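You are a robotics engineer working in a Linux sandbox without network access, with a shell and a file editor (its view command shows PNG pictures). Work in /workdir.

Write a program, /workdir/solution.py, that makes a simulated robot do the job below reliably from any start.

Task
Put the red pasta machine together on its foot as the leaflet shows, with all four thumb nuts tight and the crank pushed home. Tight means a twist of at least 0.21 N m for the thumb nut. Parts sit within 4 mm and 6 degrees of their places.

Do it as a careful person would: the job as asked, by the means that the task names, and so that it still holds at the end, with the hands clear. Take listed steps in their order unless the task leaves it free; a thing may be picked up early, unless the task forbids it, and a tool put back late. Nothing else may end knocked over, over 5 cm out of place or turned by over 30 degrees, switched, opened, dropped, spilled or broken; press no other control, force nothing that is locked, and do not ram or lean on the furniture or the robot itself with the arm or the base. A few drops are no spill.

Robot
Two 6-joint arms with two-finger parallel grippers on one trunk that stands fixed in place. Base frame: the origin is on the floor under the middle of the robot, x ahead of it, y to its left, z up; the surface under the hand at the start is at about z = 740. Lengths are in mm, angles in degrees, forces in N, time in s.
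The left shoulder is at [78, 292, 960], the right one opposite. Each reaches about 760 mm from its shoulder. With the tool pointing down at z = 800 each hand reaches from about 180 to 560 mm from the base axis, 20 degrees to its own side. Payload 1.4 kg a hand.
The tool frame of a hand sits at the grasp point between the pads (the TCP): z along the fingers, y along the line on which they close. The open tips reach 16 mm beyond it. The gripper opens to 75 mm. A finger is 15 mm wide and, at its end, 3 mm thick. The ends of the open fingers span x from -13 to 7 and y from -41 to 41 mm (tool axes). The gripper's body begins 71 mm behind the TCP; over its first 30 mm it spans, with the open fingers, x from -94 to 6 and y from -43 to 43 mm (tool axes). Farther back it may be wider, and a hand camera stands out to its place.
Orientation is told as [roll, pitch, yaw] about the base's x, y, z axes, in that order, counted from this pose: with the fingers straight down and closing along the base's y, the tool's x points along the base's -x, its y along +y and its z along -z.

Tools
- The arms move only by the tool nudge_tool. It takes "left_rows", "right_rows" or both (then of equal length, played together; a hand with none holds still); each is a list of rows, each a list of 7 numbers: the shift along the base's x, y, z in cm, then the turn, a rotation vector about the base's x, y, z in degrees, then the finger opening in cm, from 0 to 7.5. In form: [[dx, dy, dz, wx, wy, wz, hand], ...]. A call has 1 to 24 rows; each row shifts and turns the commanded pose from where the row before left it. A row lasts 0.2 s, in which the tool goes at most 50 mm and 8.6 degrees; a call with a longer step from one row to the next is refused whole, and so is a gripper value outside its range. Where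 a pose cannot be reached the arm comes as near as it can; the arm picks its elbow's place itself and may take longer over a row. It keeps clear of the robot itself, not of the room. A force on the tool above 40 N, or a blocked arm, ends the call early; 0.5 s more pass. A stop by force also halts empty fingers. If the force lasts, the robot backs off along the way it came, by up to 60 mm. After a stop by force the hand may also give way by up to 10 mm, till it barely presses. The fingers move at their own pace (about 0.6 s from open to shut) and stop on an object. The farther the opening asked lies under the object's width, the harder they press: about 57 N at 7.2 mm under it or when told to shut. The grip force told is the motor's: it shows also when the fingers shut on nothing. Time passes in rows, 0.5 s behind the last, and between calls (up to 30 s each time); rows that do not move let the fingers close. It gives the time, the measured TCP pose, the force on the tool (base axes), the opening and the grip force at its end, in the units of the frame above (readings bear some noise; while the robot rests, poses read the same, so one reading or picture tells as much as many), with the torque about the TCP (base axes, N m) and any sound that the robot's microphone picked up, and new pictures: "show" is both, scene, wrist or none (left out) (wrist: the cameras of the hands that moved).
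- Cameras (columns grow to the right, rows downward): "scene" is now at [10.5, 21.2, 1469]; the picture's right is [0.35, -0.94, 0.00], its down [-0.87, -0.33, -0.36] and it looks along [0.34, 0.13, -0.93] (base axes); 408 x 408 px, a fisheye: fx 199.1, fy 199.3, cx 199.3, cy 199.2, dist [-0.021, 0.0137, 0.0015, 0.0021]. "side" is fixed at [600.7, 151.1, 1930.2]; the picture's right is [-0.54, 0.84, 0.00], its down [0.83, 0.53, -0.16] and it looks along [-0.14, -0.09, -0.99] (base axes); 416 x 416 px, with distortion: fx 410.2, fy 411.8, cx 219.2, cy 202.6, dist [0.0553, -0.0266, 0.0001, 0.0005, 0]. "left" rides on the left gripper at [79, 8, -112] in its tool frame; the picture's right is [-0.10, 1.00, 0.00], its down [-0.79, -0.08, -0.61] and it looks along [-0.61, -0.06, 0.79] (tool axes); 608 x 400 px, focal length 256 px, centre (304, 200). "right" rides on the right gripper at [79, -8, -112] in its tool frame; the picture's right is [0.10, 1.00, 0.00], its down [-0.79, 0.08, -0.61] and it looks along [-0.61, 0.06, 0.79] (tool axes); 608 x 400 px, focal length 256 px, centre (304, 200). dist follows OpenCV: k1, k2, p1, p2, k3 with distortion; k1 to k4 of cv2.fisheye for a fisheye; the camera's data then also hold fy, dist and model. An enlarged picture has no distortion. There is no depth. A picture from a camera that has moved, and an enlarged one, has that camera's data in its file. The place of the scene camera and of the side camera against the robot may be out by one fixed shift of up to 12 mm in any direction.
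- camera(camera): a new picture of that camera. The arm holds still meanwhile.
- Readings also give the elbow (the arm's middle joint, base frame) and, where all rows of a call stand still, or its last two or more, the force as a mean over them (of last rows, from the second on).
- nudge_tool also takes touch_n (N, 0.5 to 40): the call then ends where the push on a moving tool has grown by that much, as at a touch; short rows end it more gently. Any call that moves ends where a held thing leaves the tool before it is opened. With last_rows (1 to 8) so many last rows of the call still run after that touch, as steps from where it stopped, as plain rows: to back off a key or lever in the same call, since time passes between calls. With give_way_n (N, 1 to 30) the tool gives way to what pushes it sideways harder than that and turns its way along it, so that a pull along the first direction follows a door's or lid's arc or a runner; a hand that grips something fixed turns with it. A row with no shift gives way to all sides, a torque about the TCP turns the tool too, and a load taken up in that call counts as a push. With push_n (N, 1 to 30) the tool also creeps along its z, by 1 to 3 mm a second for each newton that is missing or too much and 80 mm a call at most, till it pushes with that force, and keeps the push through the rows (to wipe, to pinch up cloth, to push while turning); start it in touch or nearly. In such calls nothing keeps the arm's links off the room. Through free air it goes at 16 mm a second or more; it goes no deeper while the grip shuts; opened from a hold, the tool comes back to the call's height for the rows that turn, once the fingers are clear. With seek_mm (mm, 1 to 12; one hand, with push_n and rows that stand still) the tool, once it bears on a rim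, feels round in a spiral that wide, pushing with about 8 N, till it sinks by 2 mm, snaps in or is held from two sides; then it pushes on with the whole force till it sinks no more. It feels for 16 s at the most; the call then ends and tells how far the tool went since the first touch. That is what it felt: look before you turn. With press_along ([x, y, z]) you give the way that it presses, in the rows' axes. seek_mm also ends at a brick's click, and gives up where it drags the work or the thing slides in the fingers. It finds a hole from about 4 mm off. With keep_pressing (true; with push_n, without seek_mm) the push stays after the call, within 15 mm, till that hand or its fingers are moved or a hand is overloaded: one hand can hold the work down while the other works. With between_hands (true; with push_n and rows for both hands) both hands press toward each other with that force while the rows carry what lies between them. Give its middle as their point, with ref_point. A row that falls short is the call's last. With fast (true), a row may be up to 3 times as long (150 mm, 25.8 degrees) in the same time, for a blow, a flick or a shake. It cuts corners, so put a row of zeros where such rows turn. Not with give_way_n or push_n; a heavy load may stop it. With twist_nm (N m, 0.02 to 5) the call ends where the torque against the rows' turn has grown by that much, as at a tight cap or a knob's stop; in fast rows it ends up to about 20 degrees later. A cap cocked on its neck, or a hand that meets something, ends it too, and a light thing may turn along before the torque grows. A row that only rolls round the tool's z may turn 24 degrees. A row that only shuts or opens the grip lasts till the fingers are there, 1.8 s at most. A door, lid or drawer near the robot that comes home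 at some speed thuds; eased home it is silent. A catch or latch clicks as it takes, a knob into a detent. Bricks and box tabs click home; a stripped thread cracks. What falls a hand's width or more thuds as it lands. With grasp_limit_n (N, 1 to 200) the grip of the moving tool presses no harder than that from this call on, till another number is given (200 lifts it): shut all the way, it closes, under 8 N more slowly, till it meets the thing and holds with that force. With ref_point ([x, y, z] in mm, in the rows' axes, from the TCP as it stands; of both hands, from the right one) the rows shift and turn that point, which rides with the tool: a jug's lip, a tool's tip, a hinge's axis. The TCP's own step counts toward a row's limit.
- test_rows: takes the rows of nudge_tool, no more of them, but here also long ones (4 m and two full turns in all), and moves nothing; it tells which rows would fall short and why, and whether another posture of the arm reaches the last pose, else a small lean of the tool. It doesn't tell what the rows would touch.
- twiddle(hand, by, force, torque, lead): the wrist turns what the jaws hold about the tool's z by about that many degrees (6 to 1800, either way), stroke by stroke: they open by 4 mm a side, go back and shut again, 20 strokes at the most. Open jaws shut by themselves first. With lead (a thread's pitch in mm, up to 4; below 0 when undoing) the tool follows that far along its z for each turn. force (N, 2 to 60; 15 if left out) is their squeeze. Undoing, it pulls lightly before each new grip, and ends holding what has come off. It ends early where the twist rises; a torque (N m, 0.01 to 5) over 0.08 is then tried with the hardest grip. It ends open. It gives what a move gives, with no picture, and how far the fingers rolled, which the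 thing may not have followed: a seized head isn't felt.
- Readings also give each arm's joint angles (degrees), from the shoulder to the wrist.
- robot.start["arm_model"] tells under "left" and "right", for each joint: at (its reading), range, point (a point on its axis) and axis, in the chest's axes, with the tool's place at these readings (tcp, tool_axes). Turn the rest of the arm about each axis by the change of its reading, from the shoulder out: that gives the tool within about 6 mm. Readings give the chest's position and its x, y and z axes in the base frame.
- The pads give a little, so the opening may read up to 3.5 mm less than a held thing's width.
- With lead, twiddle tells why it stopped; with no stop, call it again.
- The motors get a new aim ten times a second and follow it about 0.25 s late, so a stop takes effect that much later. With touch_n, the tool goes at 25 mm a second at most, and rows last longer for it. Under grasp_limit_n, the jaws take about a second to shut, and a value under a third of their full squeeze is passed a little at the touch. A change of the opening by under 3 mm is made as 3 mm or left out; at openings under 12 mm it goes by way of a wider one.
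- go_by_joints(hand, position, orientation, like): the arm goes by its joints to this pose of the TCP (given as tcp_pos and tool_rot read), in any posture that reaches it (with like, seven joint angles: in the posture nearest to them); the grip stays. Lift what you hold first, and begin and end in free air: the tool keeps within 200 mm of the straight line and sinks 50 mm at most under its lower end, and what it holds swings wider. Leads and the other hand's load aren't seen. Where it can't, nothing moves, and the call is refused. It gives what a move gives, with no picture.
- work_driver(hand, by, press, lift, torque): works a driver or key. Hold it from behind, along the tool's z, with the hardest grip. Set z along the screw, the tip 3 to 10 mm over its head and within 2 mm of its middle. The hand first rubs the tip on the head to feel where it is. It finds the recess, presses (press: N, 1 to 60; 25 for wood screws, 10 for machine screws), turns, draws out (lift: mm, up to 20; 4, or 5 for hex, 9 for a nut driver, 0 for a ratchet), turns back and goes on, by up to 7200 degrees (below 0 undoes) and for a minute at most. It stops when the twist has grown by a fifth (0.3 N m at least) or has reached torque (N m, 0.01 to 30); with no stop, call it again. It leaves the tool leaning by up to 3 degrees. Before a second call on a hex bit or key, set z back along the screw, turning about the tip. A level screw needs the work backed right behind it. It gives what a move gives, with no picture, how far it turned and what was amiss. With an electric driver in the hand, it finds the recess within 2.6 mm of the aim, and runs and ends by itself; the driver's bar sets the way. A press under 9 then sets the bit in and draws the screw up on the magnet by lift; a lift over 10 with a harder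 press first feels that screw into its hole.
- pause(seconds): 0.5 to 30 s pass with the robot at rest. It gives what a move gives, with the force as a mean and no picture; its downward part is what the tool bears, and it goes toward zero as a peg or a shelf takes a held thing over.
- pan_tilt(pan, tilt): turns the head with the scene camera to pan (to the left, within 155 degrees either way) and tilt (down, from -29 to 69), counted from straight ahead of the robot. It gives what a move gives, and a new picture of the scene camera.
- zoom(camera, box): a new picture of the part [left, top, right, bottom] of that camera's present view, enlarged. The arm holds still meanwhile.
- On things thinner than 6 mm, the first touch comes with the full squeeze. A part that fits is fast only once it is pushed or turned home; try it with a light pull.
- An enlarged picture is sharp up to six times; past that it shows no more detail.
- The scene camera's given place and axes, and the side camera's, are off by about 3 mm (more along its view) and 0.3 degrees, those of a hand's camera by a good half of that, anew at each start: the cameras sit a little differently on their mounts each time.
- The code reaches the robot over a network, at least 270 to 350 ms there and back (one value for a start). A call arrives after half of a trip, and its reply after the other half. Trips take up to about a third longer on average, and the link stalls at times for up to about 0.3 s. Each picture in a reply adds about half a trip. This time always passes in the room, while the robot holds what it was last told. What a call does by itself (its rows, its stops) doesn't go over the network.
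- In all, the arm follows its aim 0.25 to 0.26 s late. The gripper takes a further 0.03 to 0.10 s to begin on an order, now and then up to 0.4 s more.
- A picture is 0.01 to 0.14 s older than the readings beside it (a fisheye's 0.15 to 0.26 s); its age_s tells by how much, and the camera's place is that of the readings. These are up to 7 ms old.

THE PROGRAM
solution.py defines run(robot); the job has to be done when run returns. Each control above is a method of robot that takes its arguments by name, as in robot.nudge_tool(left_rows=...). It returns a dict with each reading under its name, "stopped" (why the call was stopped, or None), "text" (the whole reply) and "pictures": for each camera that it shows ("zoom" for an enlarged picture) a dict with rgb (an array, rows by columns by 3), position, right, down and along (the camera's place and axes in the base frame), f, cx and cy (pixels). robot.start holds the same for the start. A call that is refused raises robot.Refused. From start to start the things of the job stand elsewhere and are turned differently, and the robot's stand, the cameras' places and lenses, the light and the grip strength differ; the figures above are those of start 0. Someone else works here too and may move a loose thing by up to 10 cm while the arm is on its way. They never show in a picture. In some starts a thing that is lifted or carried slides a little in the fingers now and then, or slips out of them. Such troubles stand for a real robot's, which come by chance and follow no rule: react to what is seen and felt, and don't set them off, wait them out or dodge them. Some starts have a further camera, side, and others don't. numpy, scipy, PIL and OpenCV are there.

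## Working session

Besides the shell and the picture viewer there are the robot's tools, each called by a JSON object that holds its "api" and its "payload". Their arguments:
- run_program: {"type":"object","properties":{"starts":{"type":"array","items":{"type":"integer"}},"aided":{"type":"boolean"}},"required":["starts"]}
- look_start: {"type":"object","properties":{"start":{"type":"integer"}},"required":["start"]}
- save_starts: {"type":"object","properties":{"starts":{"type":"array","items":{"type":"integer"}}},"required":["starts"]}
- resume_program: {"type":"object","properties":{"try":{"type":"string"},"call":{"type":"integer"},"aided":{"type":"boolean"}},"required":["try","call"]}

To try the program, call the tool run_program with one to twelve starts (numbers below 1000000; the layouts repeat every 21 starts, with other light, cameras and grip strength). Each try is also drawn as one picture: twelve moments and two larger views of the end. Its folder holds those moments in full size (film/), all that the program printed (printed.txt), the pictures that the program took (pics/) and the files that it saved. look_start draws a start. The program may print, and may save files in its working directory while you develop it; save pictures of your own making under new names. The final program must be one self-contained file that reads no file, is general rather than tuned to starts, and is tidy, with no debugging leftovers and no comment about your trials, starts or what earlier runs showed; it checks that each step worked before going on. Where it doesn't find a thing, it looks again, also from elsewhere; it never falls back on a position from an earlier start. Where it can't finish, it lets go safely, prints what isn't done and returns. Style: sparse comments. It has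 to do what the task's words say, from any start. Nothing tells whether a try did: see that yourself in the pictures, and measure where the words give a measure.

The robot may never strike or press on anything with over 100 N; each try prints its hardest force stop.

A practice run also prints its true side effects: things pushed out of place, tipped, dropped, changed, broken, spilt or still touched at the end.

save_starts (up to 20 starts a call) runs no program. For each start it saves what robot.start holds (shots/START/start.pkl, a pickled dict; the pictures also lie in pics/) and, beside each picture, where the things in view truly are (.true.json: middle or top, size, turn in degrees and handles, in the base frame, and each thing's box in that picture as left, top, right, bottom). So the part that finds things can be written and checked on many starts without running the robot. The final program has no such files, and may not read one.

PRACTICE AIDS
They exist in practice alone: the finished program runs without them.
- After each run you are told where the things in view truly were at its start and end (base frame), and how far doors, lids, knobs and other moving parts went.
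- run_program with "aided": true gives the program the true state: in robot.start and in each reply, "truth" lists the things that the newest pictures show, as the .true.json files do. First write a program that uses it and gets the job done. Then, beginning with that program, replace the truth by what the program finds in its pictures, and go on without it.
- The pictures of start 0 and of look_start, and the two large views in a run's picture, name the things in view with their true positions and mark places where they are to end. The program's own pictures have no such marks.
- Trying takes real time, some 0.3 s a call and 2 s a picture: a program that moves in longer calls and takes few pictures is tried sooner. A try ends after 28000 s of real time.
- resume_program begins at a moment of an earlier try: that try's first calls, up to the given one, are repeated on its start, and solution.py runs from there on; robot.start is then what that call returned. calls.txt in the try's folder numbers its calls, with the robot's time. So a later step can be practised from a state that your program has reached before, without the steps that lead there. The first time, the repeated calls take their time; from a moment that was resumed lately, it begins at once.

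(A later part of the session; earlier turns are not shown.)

```bash
cd /workdir && cat src/h_eyes.py
```

```text
# ---------------------------------------------------------------- looking

class Eyes:
    """Takes pictures and reads from them where the arms, the machine and the parts are."""

    def __init__(self, robot, bench, arms):
        self.robot, self.bench, self.arms = robot, bench, arms
        self.whole, self.head_shift = None, np.eye(4)

    def overview(self):
        """The whole table through the head camera, enlarged piece by piece."""
        whole = self.whole = self.robot.pan_tilt(pan=0, tilt=55)['pictures']['scene']
        pixels = to_pixels(whole, [(x, y, TABLE_Z) for x in (215, 500, 870) for y in (-700, 0, 700)])
        low, high, tile = pixels.min(0), pixels.max(0), whole['rgb'].shape[1] / 5
        xs, ys = (np.linspace(a, b - tile, int(np.ceil((b - a) / (0.9 * tile) - 0.1))) for a, b in zip(low, high))
        tiles = [self.robot.zoom(camera='scene', box=[*map(float, (x, y, x + tile, y + tile))])['pictures']['zoom']
                 for x in xs for y in ys]
        return View(stitched(whole, tiles), picture_place(whole))

    def survey(self):
        view = self.overview()
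        told = view.place
        self.bench.survey(view)
        self.head_shift = view.place @ inv(told)

    def look(self, arm, points=None, margin=12.0):
        """A picture from a hand's camera, enlarged to the points if there are any."""
        size = arm.lens.size
        low, high = np.zeros(2), size
        if points is not None:
            arm.lens.place = arm.camera()
            pixels, margin = arm.lens.pixels(points), margin * arm.lens.scale(points.mean(0))
            low, high = (pixels.min(0) - margin).clip(0, size), (pixels.max(0) + margin).clip(0, size)
        span = size * np.clip(((high - low) / size).max(), 0.2, 1)
        low = ((low + high - span) / 2).clip(0, size - span)
        picture = self.robot.zoom(camera=arm.name, box=[*map(float, low), *map(float, low + span)])['pictures']['zoom']
        return View(picture, arm.camera())

    def machine(self, but=None):
        return [self.bench.foot.body()] + [t.body() for t in self.bench.things if t.fitted and t is not but]

    def loose(self, arm, also=None):
        return [t.body() for t in self.bench.things if not t.fitted or t is also] + arm.gripper()

    def anchor(self, arm, view, but=None):
        """Sets the arm's error right by the machine in a picture; tells whether that worked."""
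        bodies, screens = self.machine(but), self.loose(arm, but)
        centre = self.bench.foot.middle()
        doubt = 4 * arm.doubt(centre) + spread(EYE, 1, 1, 1, 0.3, 0.3, 0.3)
        off = np.sqrt(np.trace(doubt[:3, :3])) / 2
        first = int(np.clip(2.5 * off * view.scale(centre), 7, 16))
        fit = view.fit(bodies, doubt, screens, reaches=(first, first * 2 // 3, 5, 4))
        if off > 6:
            shifts = itertools.product(range(-51, 52, 17), repeat=2)
            others = [view.fit(bodies, doubt, screens, pose(EYE, view.place[:3, :2] @ s), (16, 16, 11, 7, 4)) for s in shifts]
            fit = max([fit] + others, key=lambda f: (f.quality - 0.3) * f.count)
        if fit.quality < 0.72:
            others = [view.fit(bodies, doubt, screens, shifted(fit.motion, s * step), (14, 9, 5, 4))
                      for step in (view.place[:3, :3] * (4, 4, 7)).T for s in BOTH]
            fit = max([fit] + others, key=lambda f: f.quality + 0.04 * (f is fit))
        self.note(view, 'anchor', fit, bodies, screens)  # DEBUG
        if fit.quality < (0.55 if off > 6 else 0.4) or fit.count < (900 if off > 6 else 150):
            arm.error_cov = arm.error_cov + np.diag(arm.ERROR_SIGMAS ** 2) / 8 * (fit.count > 900 and off < 20)
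            return False
        arm.learn(lambda error: arm.camera(error=error), inv(fit.motion) @ view.place, centre, fit.information)
        view.place = inv(fit.motion) @ view.place
        return True

    def glance(self, point):
        """The machine round a point through the head camera, whose place is set right by it."""
        at, half = to_pixels(self.whole, apply(inv(self.head_shift), point)), self.whole['rgb'].shape[1] / 12
        picture = self.robot.zoom(camera='scene', box=[*map(float, at - half), *map(float, at + half)])['pictures']['zoom']
        view = View(picture, self.head_shift @ picture_place(picture))
        view.balls = np.array([(*apply(links[int(k)], centre), radius) for links in (arm.links() for arm in self.arms)
                               for k, *centre, radius in ARM_BALLS])
        screens = self.loose(self.arms[0]) + self.arms[1].gripper()
        fit = view.fit(self.machine(), spread(EYE, 2, 2, 2, 0.3, 0.3, 0.3), screens, reaches=(7, 5, 4))
        self.note(view, 'glance', fit, self.machine(), screens)  # DEBUG
        if fit.quality > 0.4 and fit.count > 200:
            self.head_shift, view.place = inv(fit.motion) @ self.head_shift, inv(fit.motion) @ view.place
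        return view

    def gauge_fingers(self, arm, view):
        """Learns how the camera sits on the hand from the fingers in its picture."""
        place_of = lambda error: nudged(arm.mount, error[9:15])
        view.place, fingers = place_of(arm.error), arm.gripper(np.eye(4))[:2]
        fit = view.fit(fingers, spread(EYE, 2.5, 2.5, 2.5, 0.25, 0.25, 0.25), reaches=(16, 12, 8, 5, 4))
        self.note(view, 'fingers', fit, fingers, [])  # DEBUG
        if fit.quality > 0.3:
            arm.learn(place_of, inv(fit.motion) @ view.place, fit.centre, fit.information, (0.6, 0.5))

    def level(self, arm, view, thing, fit):
        """A part that lies flat on the table tells how high and how upright the camera is."""
        flat = self.bench.rested(thing.shape, levelled(thing), thing.middle())
        off = offset(flat, thing.place)
        if norm(off[3:]) < 4 and abs(off[2]) < 14 and not self.bench.near_rack(thing.shape, thing.place):
            planar = fit.information[:, [0, 1, 5]]
            information = fit.information - planar @ np.linalg.solve(planar[[0, 1, 5]] + 1e-4 * EYE, planar.T)
            seen = flat @ inv(thing.place) @ view.place
            arm.learn(lambda error: arm.camera(error=error), seen, thing.middle(), information, (1.2, 0.8))
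            thing.place, view.place = arm.camera() @ inv(view.place) @ thing.place, arm.camera()

    def spot(self, arm, thing, doubt, trusting=True, again=True):
        """Finds a loose part afresh within some mm of where it was; tells whether it is there.

        A part that is hidden from here can only be taken on trust."""
        bench = self.bench
        if bench.in_machine(thing) and not any(giver.held for giver in self.arms):
            return self.fix(arm, thing)
        view = self.look(arm, apply(thing.place, thing.shape.corners), 12 + 2 * doubt)
        screens = bench.bodies([thing]) + arm.gripper()
        for giver in self.arms:
            if giver.held is thing:
                return self.spot_held(view, thing, screens + giver.gripper(), doubt)
        if not view.shows(thing.body(), screens):
            self.anchor(arm, self.look(arm))
            return trusting
        bench.prepare(view, screens)
        seen = bench.refind(view, thing, screens, doubt)
        seen.good |= seen.sharp
        askew = max(rest[2] @ seen.place[2, :3] for rest in RESTS[thing.kind]) < 0.95 and thing.kind not in ROUND
        if doubt > 3 and (thing.upset or askew or not seen.good or seen.quality < 0.62):
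            others = [s for rest in RESTS[thing.kind] for s in bench.search(
                view, thing.kind, bench.turns(thing.kind, rest), view.pixels(thing.middle()), 30, screens, 3)]
            log('     others', [(round(s.score), round(s.outline), s.good, s.place[2, :3]) for s in [seen] + others])  # DEBUG
            seen = max([seen] + others, key=lambda s: s.good * (1e4 + s.worth * (1.15 - 0.3 * askew if s is seen else 1)))
        self.note_sighting(view, thing, [seen], screens)  # DEBUG
        if seen.good:
            thing.place, thing.upset = seen.place, False
            if doubt > 3:
                self.level(arm, view, thing, seen.fit)
                if thing.kind in FRAMES:
                    bench.tell_frames_apart(view, [thing], arm.gripper())
        elif again and doubt > 3 and self.anchor(arm, self.look(arm)):
            return self.spot(arm, thing, doubt, trusting, False)
        return seen.good

    def spot_held(self, view, thing, screens, doubt):
        shifts = itertools.product(np.linspace(-2, 2, doubt) * doubt, repeat=2)
        starts = [thing.place] + [shifted(thing.place, view.place[:3, :2] @ shift) for shift in shifts]
        _, fit, place = max((self.weigh([view], thing, start, spread(EYE, *[doubt] * 3, 2, 2, 2), screens, 14) for start in starts),
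                            key=lambda r: r[0])
        self.note(view, 'held', Fit(place @ inv(thing.place), thing.middle(), 0, fit.quality, fit.count), [thing.body()], screens)  # DEBUG
        thing.place = place if fit.quality > 0.5 else thing.place
        return fit.quality > 0.5

    def weigh(self, views, thing, start, covariance, screens, first=10):
        """Fits a part from a start in one or two pictures: how much speaks for the outcome, the fit and the place."""
        fit = views[0].fit([(thing.shape, start)], covariance, screens, np.eye(4), (first, first * 2 // 3, 5, 4), *views[1:])
        place, rating = fit.motion @ start, 6 * (fit.quality - 0.4) * fit.count / views[0].scale(fit.centre)
        if MAIN_MATERIAL[thing.kind] in (RED, BRASS, BLUE):
            rating += sum(view.classify().colour_fit((thing.shape, place), screens) for view in views) * min(1, 20 / thing.shape.radius) ** 0.5
        return rating, fit, place

    def gauge_load(self, arm, view, slip=1.0, head=None):
        """Measures how the part sits in the hand; tells whether it is there, as far as can be seen."""
        thing, tool = arm.held, view.place @ inv(arm.camera()) @ arm.tool()
        screens, pinch, across = arm.gripper(tool) + self.bench.bodies([thing]), apply(tool, PINCH), tool[:3, 1]
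        reach = lever(apply(tool @ arm.last_seen, thing.shape.middle) - pinch)
        swing = 4 * (min(slip, 1.2) if thing.kind == 'scraper' else slip)
        doubt = reach @ spread(tool, 2.5 * slip, 1.2, 2.5 * slip, 1.5 * slip, swing, 1.5 * slip) @ reach.T
        views, first = [view] + [head] * bool(head), int(np.clip(3 * slip * view.scale(pinch), 6, 18))
        if not any(view.shows((thing.shape, tool @ arm.last_seen), screens, 0.1) for view in views):
            log('     load hidden')  # DEBUG
            return True
        pads = apply(tool, [(-1, s * arm.width / 2, z) for s in BOTH for z in (15, 9, 3)])

        def rated(start, reach):
            rating, fit, place = self.weigh(views, thing, start, doubt, screens, reach)
            loose = thing.shape.distance(apply(inv(place), pads)).reshape(2, 3).min(1).max()
            return rating / (1 + (max(loose, 0) / 6) ** 4), fit, place

        rating, fit, place = rated(tool @ arm.last_seen, first)
        for _ in range(3):
            down = unit(np.cross(across, place[:3, np.argmax((thing.shape.high - thing.shape.low) * (1 - np.abs(across @ place[:3, :3])))]))
            slides, turns = [(3, 0), (0, 3)], (5, 10, 16) * bool(head)
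            if fit.quality < 0.66:
                slides, turns = slides + [(8, 0), (14, 0), (20, 0), (0, 8), (6, 4), (6, -4)], (5, 10, 16, 24, 33, 45, 60)
            twists = [np.r_[s * (a * np.cross(down, across) + b * down), 0, 0, 0] for s in BOTH for a, b in slides if a < thing.shape.radius / 2]
            twists += [np.r_[0, 0, 0, s * a * across] for s in BOTH for a in turns]
            starts = [nudged(place, twist, pinch) for twist in twists] + [tool @ arm.as_taken]
            other = max((rated(start, max(first, 12)) for start in starts), key=lambda o: o[0])
            if other[1].quality < 0.5 or other[0] < rating * (1.01 if head or other[1].quality > fit.quality + 0.04 else 1.15):
                break
            rating, fit, place = other
        self.note(view, 'load', Fit(place @ inv(tool @ arm.last_seen), apply(tool @ arm.last_seen, thing.shape.middle), 0, fit.quality, fit.count), [(thing.shape, tool @ arm.last_seen)], screens)  # DEBUG
        if head: overlay(head, 'headload', [([(thing.shape, place)], (255, 255, 0))], screens)  # DEBUG
        if fit.quality < 0.4:
            return False
        # in_hand also takes up what the picture tells of the hand's place beyond the arm's error.
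        arm.last_seen, arm.in_hand = inv(tool) @ place, inv(arm.tool()) @ place
        arm.carry()
        return True

    def fix(self, arm, thing, least=0.5):
        """Finds a part in or on the machine near where it is thought to be, with two cameras; tells whether it is there."""
        view = self.look(arm, apply(thing.place, thing.shape.corners), 40)
        self.anchor(arm, view)
        views, screens = [view, self.glance(thing.middle())], self.bench.bodies([thing]) + arm.gripper()
        rating, fit, place = self.weigh(views, thing, thing.place, spread(EYE, 1.2, 1.2, 1.5, 1, 1, 1), screens)
        for size in (8, 5, 3):
            if fit.quality > 0.66:
                break
            turns = np.clip(size * 70 / thing.shape.radius * np.array([1, 2, 1]), 0, 35)
            starts = [nudged(place, RANDOM.normal(size=6) * np.r_[size, size, size, turns], apply(place, thing.shape.middle))
                      for _ in range(30)]
            doubt = spread(EYE, 5, 5, 5, 5, 8, 5)
            rough = sorted((self.weigh(views[1:], thing, start, doubt, screens, 12) for start in starts), key=lambda r: -r[0])
            other = max((self.weigh(views, thing, r[2], doubt, screens, 16) for r in rough[:8]), key=lambda r: r[0])
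            rating, fit, place = other if other[0] > rating + 0.25 * abs(rating) else (rating, fit, place)
        self.note(view, 'fix', Fit(place @ inv(thing.place), thing.middle(), 0, fit.quality, fit.count), [thing.body()], screens)  # DEBUG
        overlay(views[1], 'headfix', [([(thing.shape, place)], (255, 255, 0))], screens)  # DEBUG
        if fit.quality > least:
            thing.place = place
        return fit.quality > least

    def find_fallen(self, arm, thing, place):
        """Looks for a part that has left the hand over the machine; tells whether it lies there."""
        for fall in (3, 15, 30, 50, 75):
            thing.place = shifted(place, -fall * UP)
            if self.bench.in_machine(thing) and self.fix(arm, thing, 0.6):
                return True
        return False

    def check_seat(self, arm, thing, seat):
        """Looks at a part that has been let go; tells whether it sits as it should."""
        thing.place, thing.fitted = seat, False
        if not self.fix(arm, thing):
            raise Lost(thing)
        if misfit(thing, seat) < 1:
            thing.place, thing.fitted = seat, True
        return thing.fitted

    def gauge_stud(self, arm, seat):
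        """A nut's seat, set right by the tip of its stud, which has play in the yoke."""
        view = self.look(arm, apply(seat, SHAPES['nut'].corners), 32)
        self.anchor(arm, view)
        fit = view.fit([(SHAPES['stud'], seat)], spread(EYE, 0.8, 0.8, 0.12, 0.01, 0.01, 0.01),
                       self.machine()[1:] + self.loose(arm), reaches=(12, 8, 5, 4))
        self.note(view, 'stud', fit, [(SHAPES['stud'], seat)], self.machine()[1:] + self.loose(arm))  # DEBUG
        return shifted(seat, fit.twist[:3] * (fit.quality > 0.6))

    def gauge_nut(self, arm, nut, seat):
        """Measures how high a nut stands on its stud; tells whether it is seen there."""
        view = self.look(arm, apply(nut.place, nut.shape.corners), 60)
        self.anchor(arm, view, nut)
        screens = self.bench.bodies([nut]) + arm.gripper()
        fits = [view.fit([(nut.shape, seat)], spread(EYE, 0.5, 0.5, 4, 0.7, 0.7, 10), screens, shifted(np.eye(4), z * UP), (7, 5, 4))
                for z in (0, 2, 4, 6)]
        fit = max(fits, key=lambda f: f.quality)
        self.note(view, 'nut', fit, [(nut.shape, seat)], screens)  # DEBUG
        if fit.quality > 0.55:
            nut.place = shifted(seat, np.clip(0.3 * (nut.place - seat)[2, 3] + 0.7 * fit.twist[2], 0, 8) * UP)
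        return fit.quality > 0.55

    def gauge_crank(self, arm, crank, seat):
        """Measures how far the crank stands out and how it hangs."""
        view = self.look(arm, apply(seat, crank.shape.corners), 40)
        self.anchor(arm, view, crank)
        views, screens = [view, self.glance(crank.middle())], self.bench.bodies([crank]) + arm.gripper()
        starts = [seat @ pose(rx(3) @ ry(a), (0, -out, 0.8)) for a in range(-24, 25, 6) for out in (2.5, 6, 10)]
        doubt = spread(seat, 2, 2.5, 0.6, 1.5, 4, 1)
        _, fit, place = max((self.weigh(views, crank, start, doubt, screens) for start in starts), key=lambda r: r[0])
        self.note(view, 'crank', Fit(place @ inv(seat), crank.middle(), 0, fit.quality, fit.count), [(crank.shape, seat)], screens)  # DEBUG
        overlay(views[1], 'headcrank', [([(crank.shape, place)], (255, 255, 0))], screens)  # DEBUG
        if fit.quality < 0.5:
            raise Lost(crank)
        crank.place = place
        log('   crank', offset(inv(seat) @ crank.place, np.eye(4)), true_of('crank', crank.middle()))  # DEBUG
        return offset(inv(seat) @ crank.place, np.eye(4))

    def find_missing(self, view, screens, sway=0.0):
        for fallen in (False, True):
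            if self.bench.missing():
                found = self.bench.discover(view, screens, sway, fallen)
                for thing in found:
                    thing.upset = thing.unproven = True
                log('   found', [(t.kind, t.middle(), t.place[2, :3]) for t in found], 'missing', self.bench.missing())  # DEBUG
        overlay(view, 'review', [(self.bench.bodies(), (255, 255, 0))], screens)  # DEBUG

    def review(self, view):
        """Forgets the loose parts that a picture doesn't show where they were."""
        bench = self.bench
        for thing in [t for t in bench.things if not t.fitted and not bench.in_machine(t)]:
            others = bench.bodies([thing])
            if view.inside(view.pixels(thing.middle()), 20):
                bench.prepare(view, others)
                seen = bench.settle(view, thing.kind, thing.place, others, 3)
                if seen.shown > 0.5 and not seen.good:
                    log('   forgot', thing.kind, thing.middle(), seen.agreement, seen.quality)  # DEBUG
                    bench.things.remove(thing)

    def look_round(self, arm):
        """Looks for the missing parts through a hand's camera, enlarging its picture piece by piece."""
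        self.anchor(arm, self.look(arm))
        for corner in itertools.product((0, 0.275, 0.55), (0, 0.3)):
            box = np.r_[corner, np.add(corner, 0.45)] * np.tile(arm.lens.size, 2)
            view = View(self.robot.zoom(camera=arm.name, box=box.tolist())['pictures']['zoom'], arm.camera())
            self.find_missing(view, arm.gripper(), 4)

    def look_over(self):
        view = self.overview()
        fit = view.fit(self.machine(), spread(EYE, 10, 10, 10, 0.4, 0.4, 0.4), reaches=(6, 4, 4),
                       start=inv(self.head_shift))
        view.place = inv(fit.motion) @ view.place
        self.review(view)
        self.find_missing(view, [])
```

```bash
cd /workdir && cat src/j_job.py
```

```text
# ---------------------------------------------------------------- the job

# Where a hand looks round from, and how it is turned there.
LOOKOUTS = [((520, 270, 910), -55), ((330, 170, 1010), -45), ((400, 300, 1000), 10)]


class Job:
    def __init__(self, robot):
        self.bench, self.arms = Bench(), [Arm(robot, name) for name in SIDES]
        self.eyes, self.planner = Eyes(robot, self.bench, self.arms), Planner(self.bench, self.arms)
        self.hands = Hands(self.arms, self.bench, self.eyes, self.planner)
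        self.to_do, self.placed, self.unfound = [slot for step in STEPS for slot in step], None, []

    def begin(self):
        for arm in self.arms:
            lifted = np.r_[0.7 * arm.q[0], PARK[1:]]
            arm.follow(arm.sweep(arm.q, lifted) + arm.sweep(lifted, ALOFT))
            arm.parked = True
        self.eyes.survey()

    def seat(self, slot):
        return self.bench.foot.place @ pose(rz(slot[2]), slot[1])

    def shift(self, thing, dearest=70):
        """One go at bringing a part to a handier place; tells whether there was a way."""
        goals = goals_for(thing.kind, self.seat(next(slot for slot in self.to_do if slot[0] == thing.kind)))
        move = self.planner.plan(thing, goals, True)
        if move and move.cost < dearest:
            self.carry(thing, move, goals, True)
            return True
        if thing.kind == 'scraper' and np.isfinite(dearest):
            return False
        cost, push = self.planner.drag(thing)
        if cost < dearest:
            log('== drag', thing.kind, push.arm.name, thing.middle(), push.shift, 'cost %.1f' % cost)  # DEBUG
            thing.moves += 1
            self.hands.drag(thing, push)
        return cost < dearest

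    def clear_back(self):
        """Fetches a part that the machine would hide from the hands; tells whether there was one."""
        for thing in self.bench.things:
            x, y, _ = apply(inv(self.bench.foot.place), thing.middle())
            if x > 50 and abs(y) < 170 and thing.kind not in FRAMES and thing.moves < 12:
                if np.isinf(self.planner.hardship(thing, thing.place)) and self.fetch([thing]):
                    return True
        return False

    def fetch(self, things):
        """One go at bringing one of these parts within reach, if need be by moving its neighbours away."""
        loose = [t for t in self.bench.things if not t.fitted and not self.bench.in_machine(t)]
        things = [t for t in things if t in loose]
        gaps = {other: min(t.shape.distance(apply(inv(t.place) @ other.place, other.shape.at)).min() for t in things)
                for other in loose if things and other not in things and not other.moves}
        neighbours = sorted((other for other in gaps if gaps[other] < 125), key=gaps.get)
        return any(self.shift(t) for t in things + neighbours) or any(self.shift(t, np.inf) for t in things)

    def carry(self, thing, move, goals, aside=False):
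        """Picks a part up; gives the goal that it can be taken to, or sets it down."""
        arm = move.arm
        log('== %s %s from' % (thing.kind, arm.name), thing.middle(), 'to', move.target.place[:3, 3], 'cost %.1f final %d rough %d gap %d' % (move.cost, move.target.final, move.rough, move.gap), 'lean', lean(thing.place @ move.tool), lean(move.target.place @ move.grip), 'slant', rotvec(inv(move.grip) @ move.tool).round(), 'pinch', apply(move.grip, PINCH), move.grip[:3, 1])  # DEBUG
        thing.failures.append((arm, move.tool))
        self.hands.pick(thing, move)
        targets = goals if move.target.final else [move.target]
        if thing.kind == 'scraper' and move.width > 4:
            arm, targets = self.hands.hand_over(arm), [] if aside else goals
        target = self.planner.best_target(arm, targets)
        target = target or self.planner.best_target(arm, self.planner.waystations(thing, goals))
        if not target:
            return self.hands.put_back(arm)
        if target.final:
            return target
        self.hands.set_down(arm, target)
        thing.failures.pop()

    def mount(self, kind, seat):
        """One go at bringing a part of this kind to its seat or nearer to it."""
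        goals, things = goals_for(kind, seat), [t for t in self.bench.things if t.kind == kind and not t.fitted]
        for thing, goal in itertools.product(filter(self.bench.in_machine, things), goals):
            if misfit(thing, goal.seat) < 1:
                thing.place, thing.fitted, self.placed = shifted(goal.seat, 6 * UP * (kind == 'nut')), True, thing
                return
        plans = [plan for plan in ((self.planner.plan(t, goals), t) for t in things) if plan[0]]
        if not plans:
            if self.fetch(things):
                return
            raise Trouble(f'no {kind} can be reached')
        move, thing = min(plans, key=lambda plan: plan[0].cost + 6 * (not plan[0].target.final))
        target = self.carry(thing, move, goals)
        if not target:
            return
        arm = next(arm for arm in self.arms if arm.held)
        log('   goal', offset(target.place, seat), 'lean', lean(target.place @ inv(arm.in_hand)))  # DEBUG
        self.hands.insert(arm, target)
        thing.fitted, self.placed, thing.failures = True, thing, []
        if kind == 'crank':
            self.hands.swing_down(arm, seat)
        self.hands.let_go(arm, self.hands.release_opening(arm))
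        if kind not in ('nut', 'crank') and not self.eyes.check_seat(arm, thing, target.seat):
            self.placed = None
            raise Trouble(f'the {kind} does not sit right')

    def step(self, slot):
        """One go at a step of the leaflet; tells whether it is done."""
        kind, seat = slot[0], self.seat(slot)
        if not any(t.fitted for t in self.bench.things) and self.clear_back():
            return False
        if not self.placed:
            self.mount(kind, seat)
            if self.placed and kind in ('nut', 'crank'): self.checkpoint()  # DEBUG
        if not self.placed:
            return False
        if kind == 'nut':
            self.hands.screw_down(self.placed, seat)
        if kind == 'crank':
            self.hands.push_home(self.placed, seat)
        self.placed = None
        return True

    def search(self):
        """Looks for the missing parts from the head, then through the hands' cameras."""
        for arm in self.arms:
            if np.abs(arm.q - ALOFT).max() > 12:
                self.hands.travel(arm, ALOFT)
        self.eyes.look_over()
        for arm, (at, yaw) in itertools.product(self.arms, LOOKOUTS):
            if self.bench.missing():
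                self.hands.travel(arm, arm.joints(pose(rz(yaw * arm.side) @ ry(-15) @ DOWN, np.multiply(at, (1, arm.side, 1)))))
                self.eyes.look_round(arm)
        self.unfound = self.bench.missing()
        if self.unfound:
            self.bench.phantoms = []

    def empty_hands(self, trouble=None):
        for arm in self.arms:
            thing = arm.held
            if thing and thing.fitted:
                self.hands.let_go(arm, arm.width + 16)
            elif thing and (isinstance(trouble, Slipped) or arm.width < 1):
                place = thing.place
                self.hands.let_go(arm, max(arm.opening, 30))
                if not self.eyes.find_fallen(arm, thing, place):
                    self.bench.things.remove(thing)
            elif thing:
                self.hands.put_back(arm)

    def recover(self, trouble):
        if isinstance(trouble, Lost):
            self.bench.things.remove(trouble.thing)
            self.bench.phantoms += [trouble.thing] * trouble.thing.unproven
            self.placed = None
        self.empty_hands(trouble)

    def work(self):
        trouble, setbacks = None, 0
        while self.to_do and setbacks < 30:
            try:
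                if trouble:
                    self.recover(trouble)
                for arm in self.arms:
                    self.hands.gauge(arm)
                trouble, puzzled, kind = None, trouble and setbacks > 3 and not self.placed, self.to_do[0][0]
                self.checkpoint()  # DEBUG
                at_hand = self.placed or any(t.kind == kind and not t.fitted for t in self.bench.things)
                if self.bench.missing() != self.unfound or not at_hand or puzzled:
                    self.search()
                setbacks += 0.5
                if self.step(self.to_do[0]):
                    self.to_do, setbacks = self.to_do[1:], 0
            except Exception as error:
                if isinstance(error, Done): raise  # DEBUG
                trouble, setbacks = error, setbacks + 1
                log('TROUBLE', error if isinstance(error, Trouble) else traceback.format_exc())  # DEBUG
                self.troubles = getattr(self, 'troubles', 0) + 1  # DEBUG
                if self.troubles > SETUP.get('troubles', 4): raise  # DEBUG
        if self.to_do:
            raise trouble or Trouble(f'no headway with the {self.to_do[0][0]}')

    def finish(self):
        """Leaves the hands empty and clear."""
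        for arm in self.arms:
            for action in (self.empty_hands, lambda: self.hands.travel(arm, PARK)):
                try:
                    action()
                except Exception as error:
                    print(f'The {arm.name} hand could not be cleared: {error}')


def run(robot):
    job = Job(robot)
    try:
        job.begin()
        job.work()
    except Exception as error:
        print(f'Stopped: {error}')
    job.finish()
    print('Not done: ' + ', '.join(kind for kind, _, _ in job.to_do) if job.to_do else 'The pasta machine is put together.')
```

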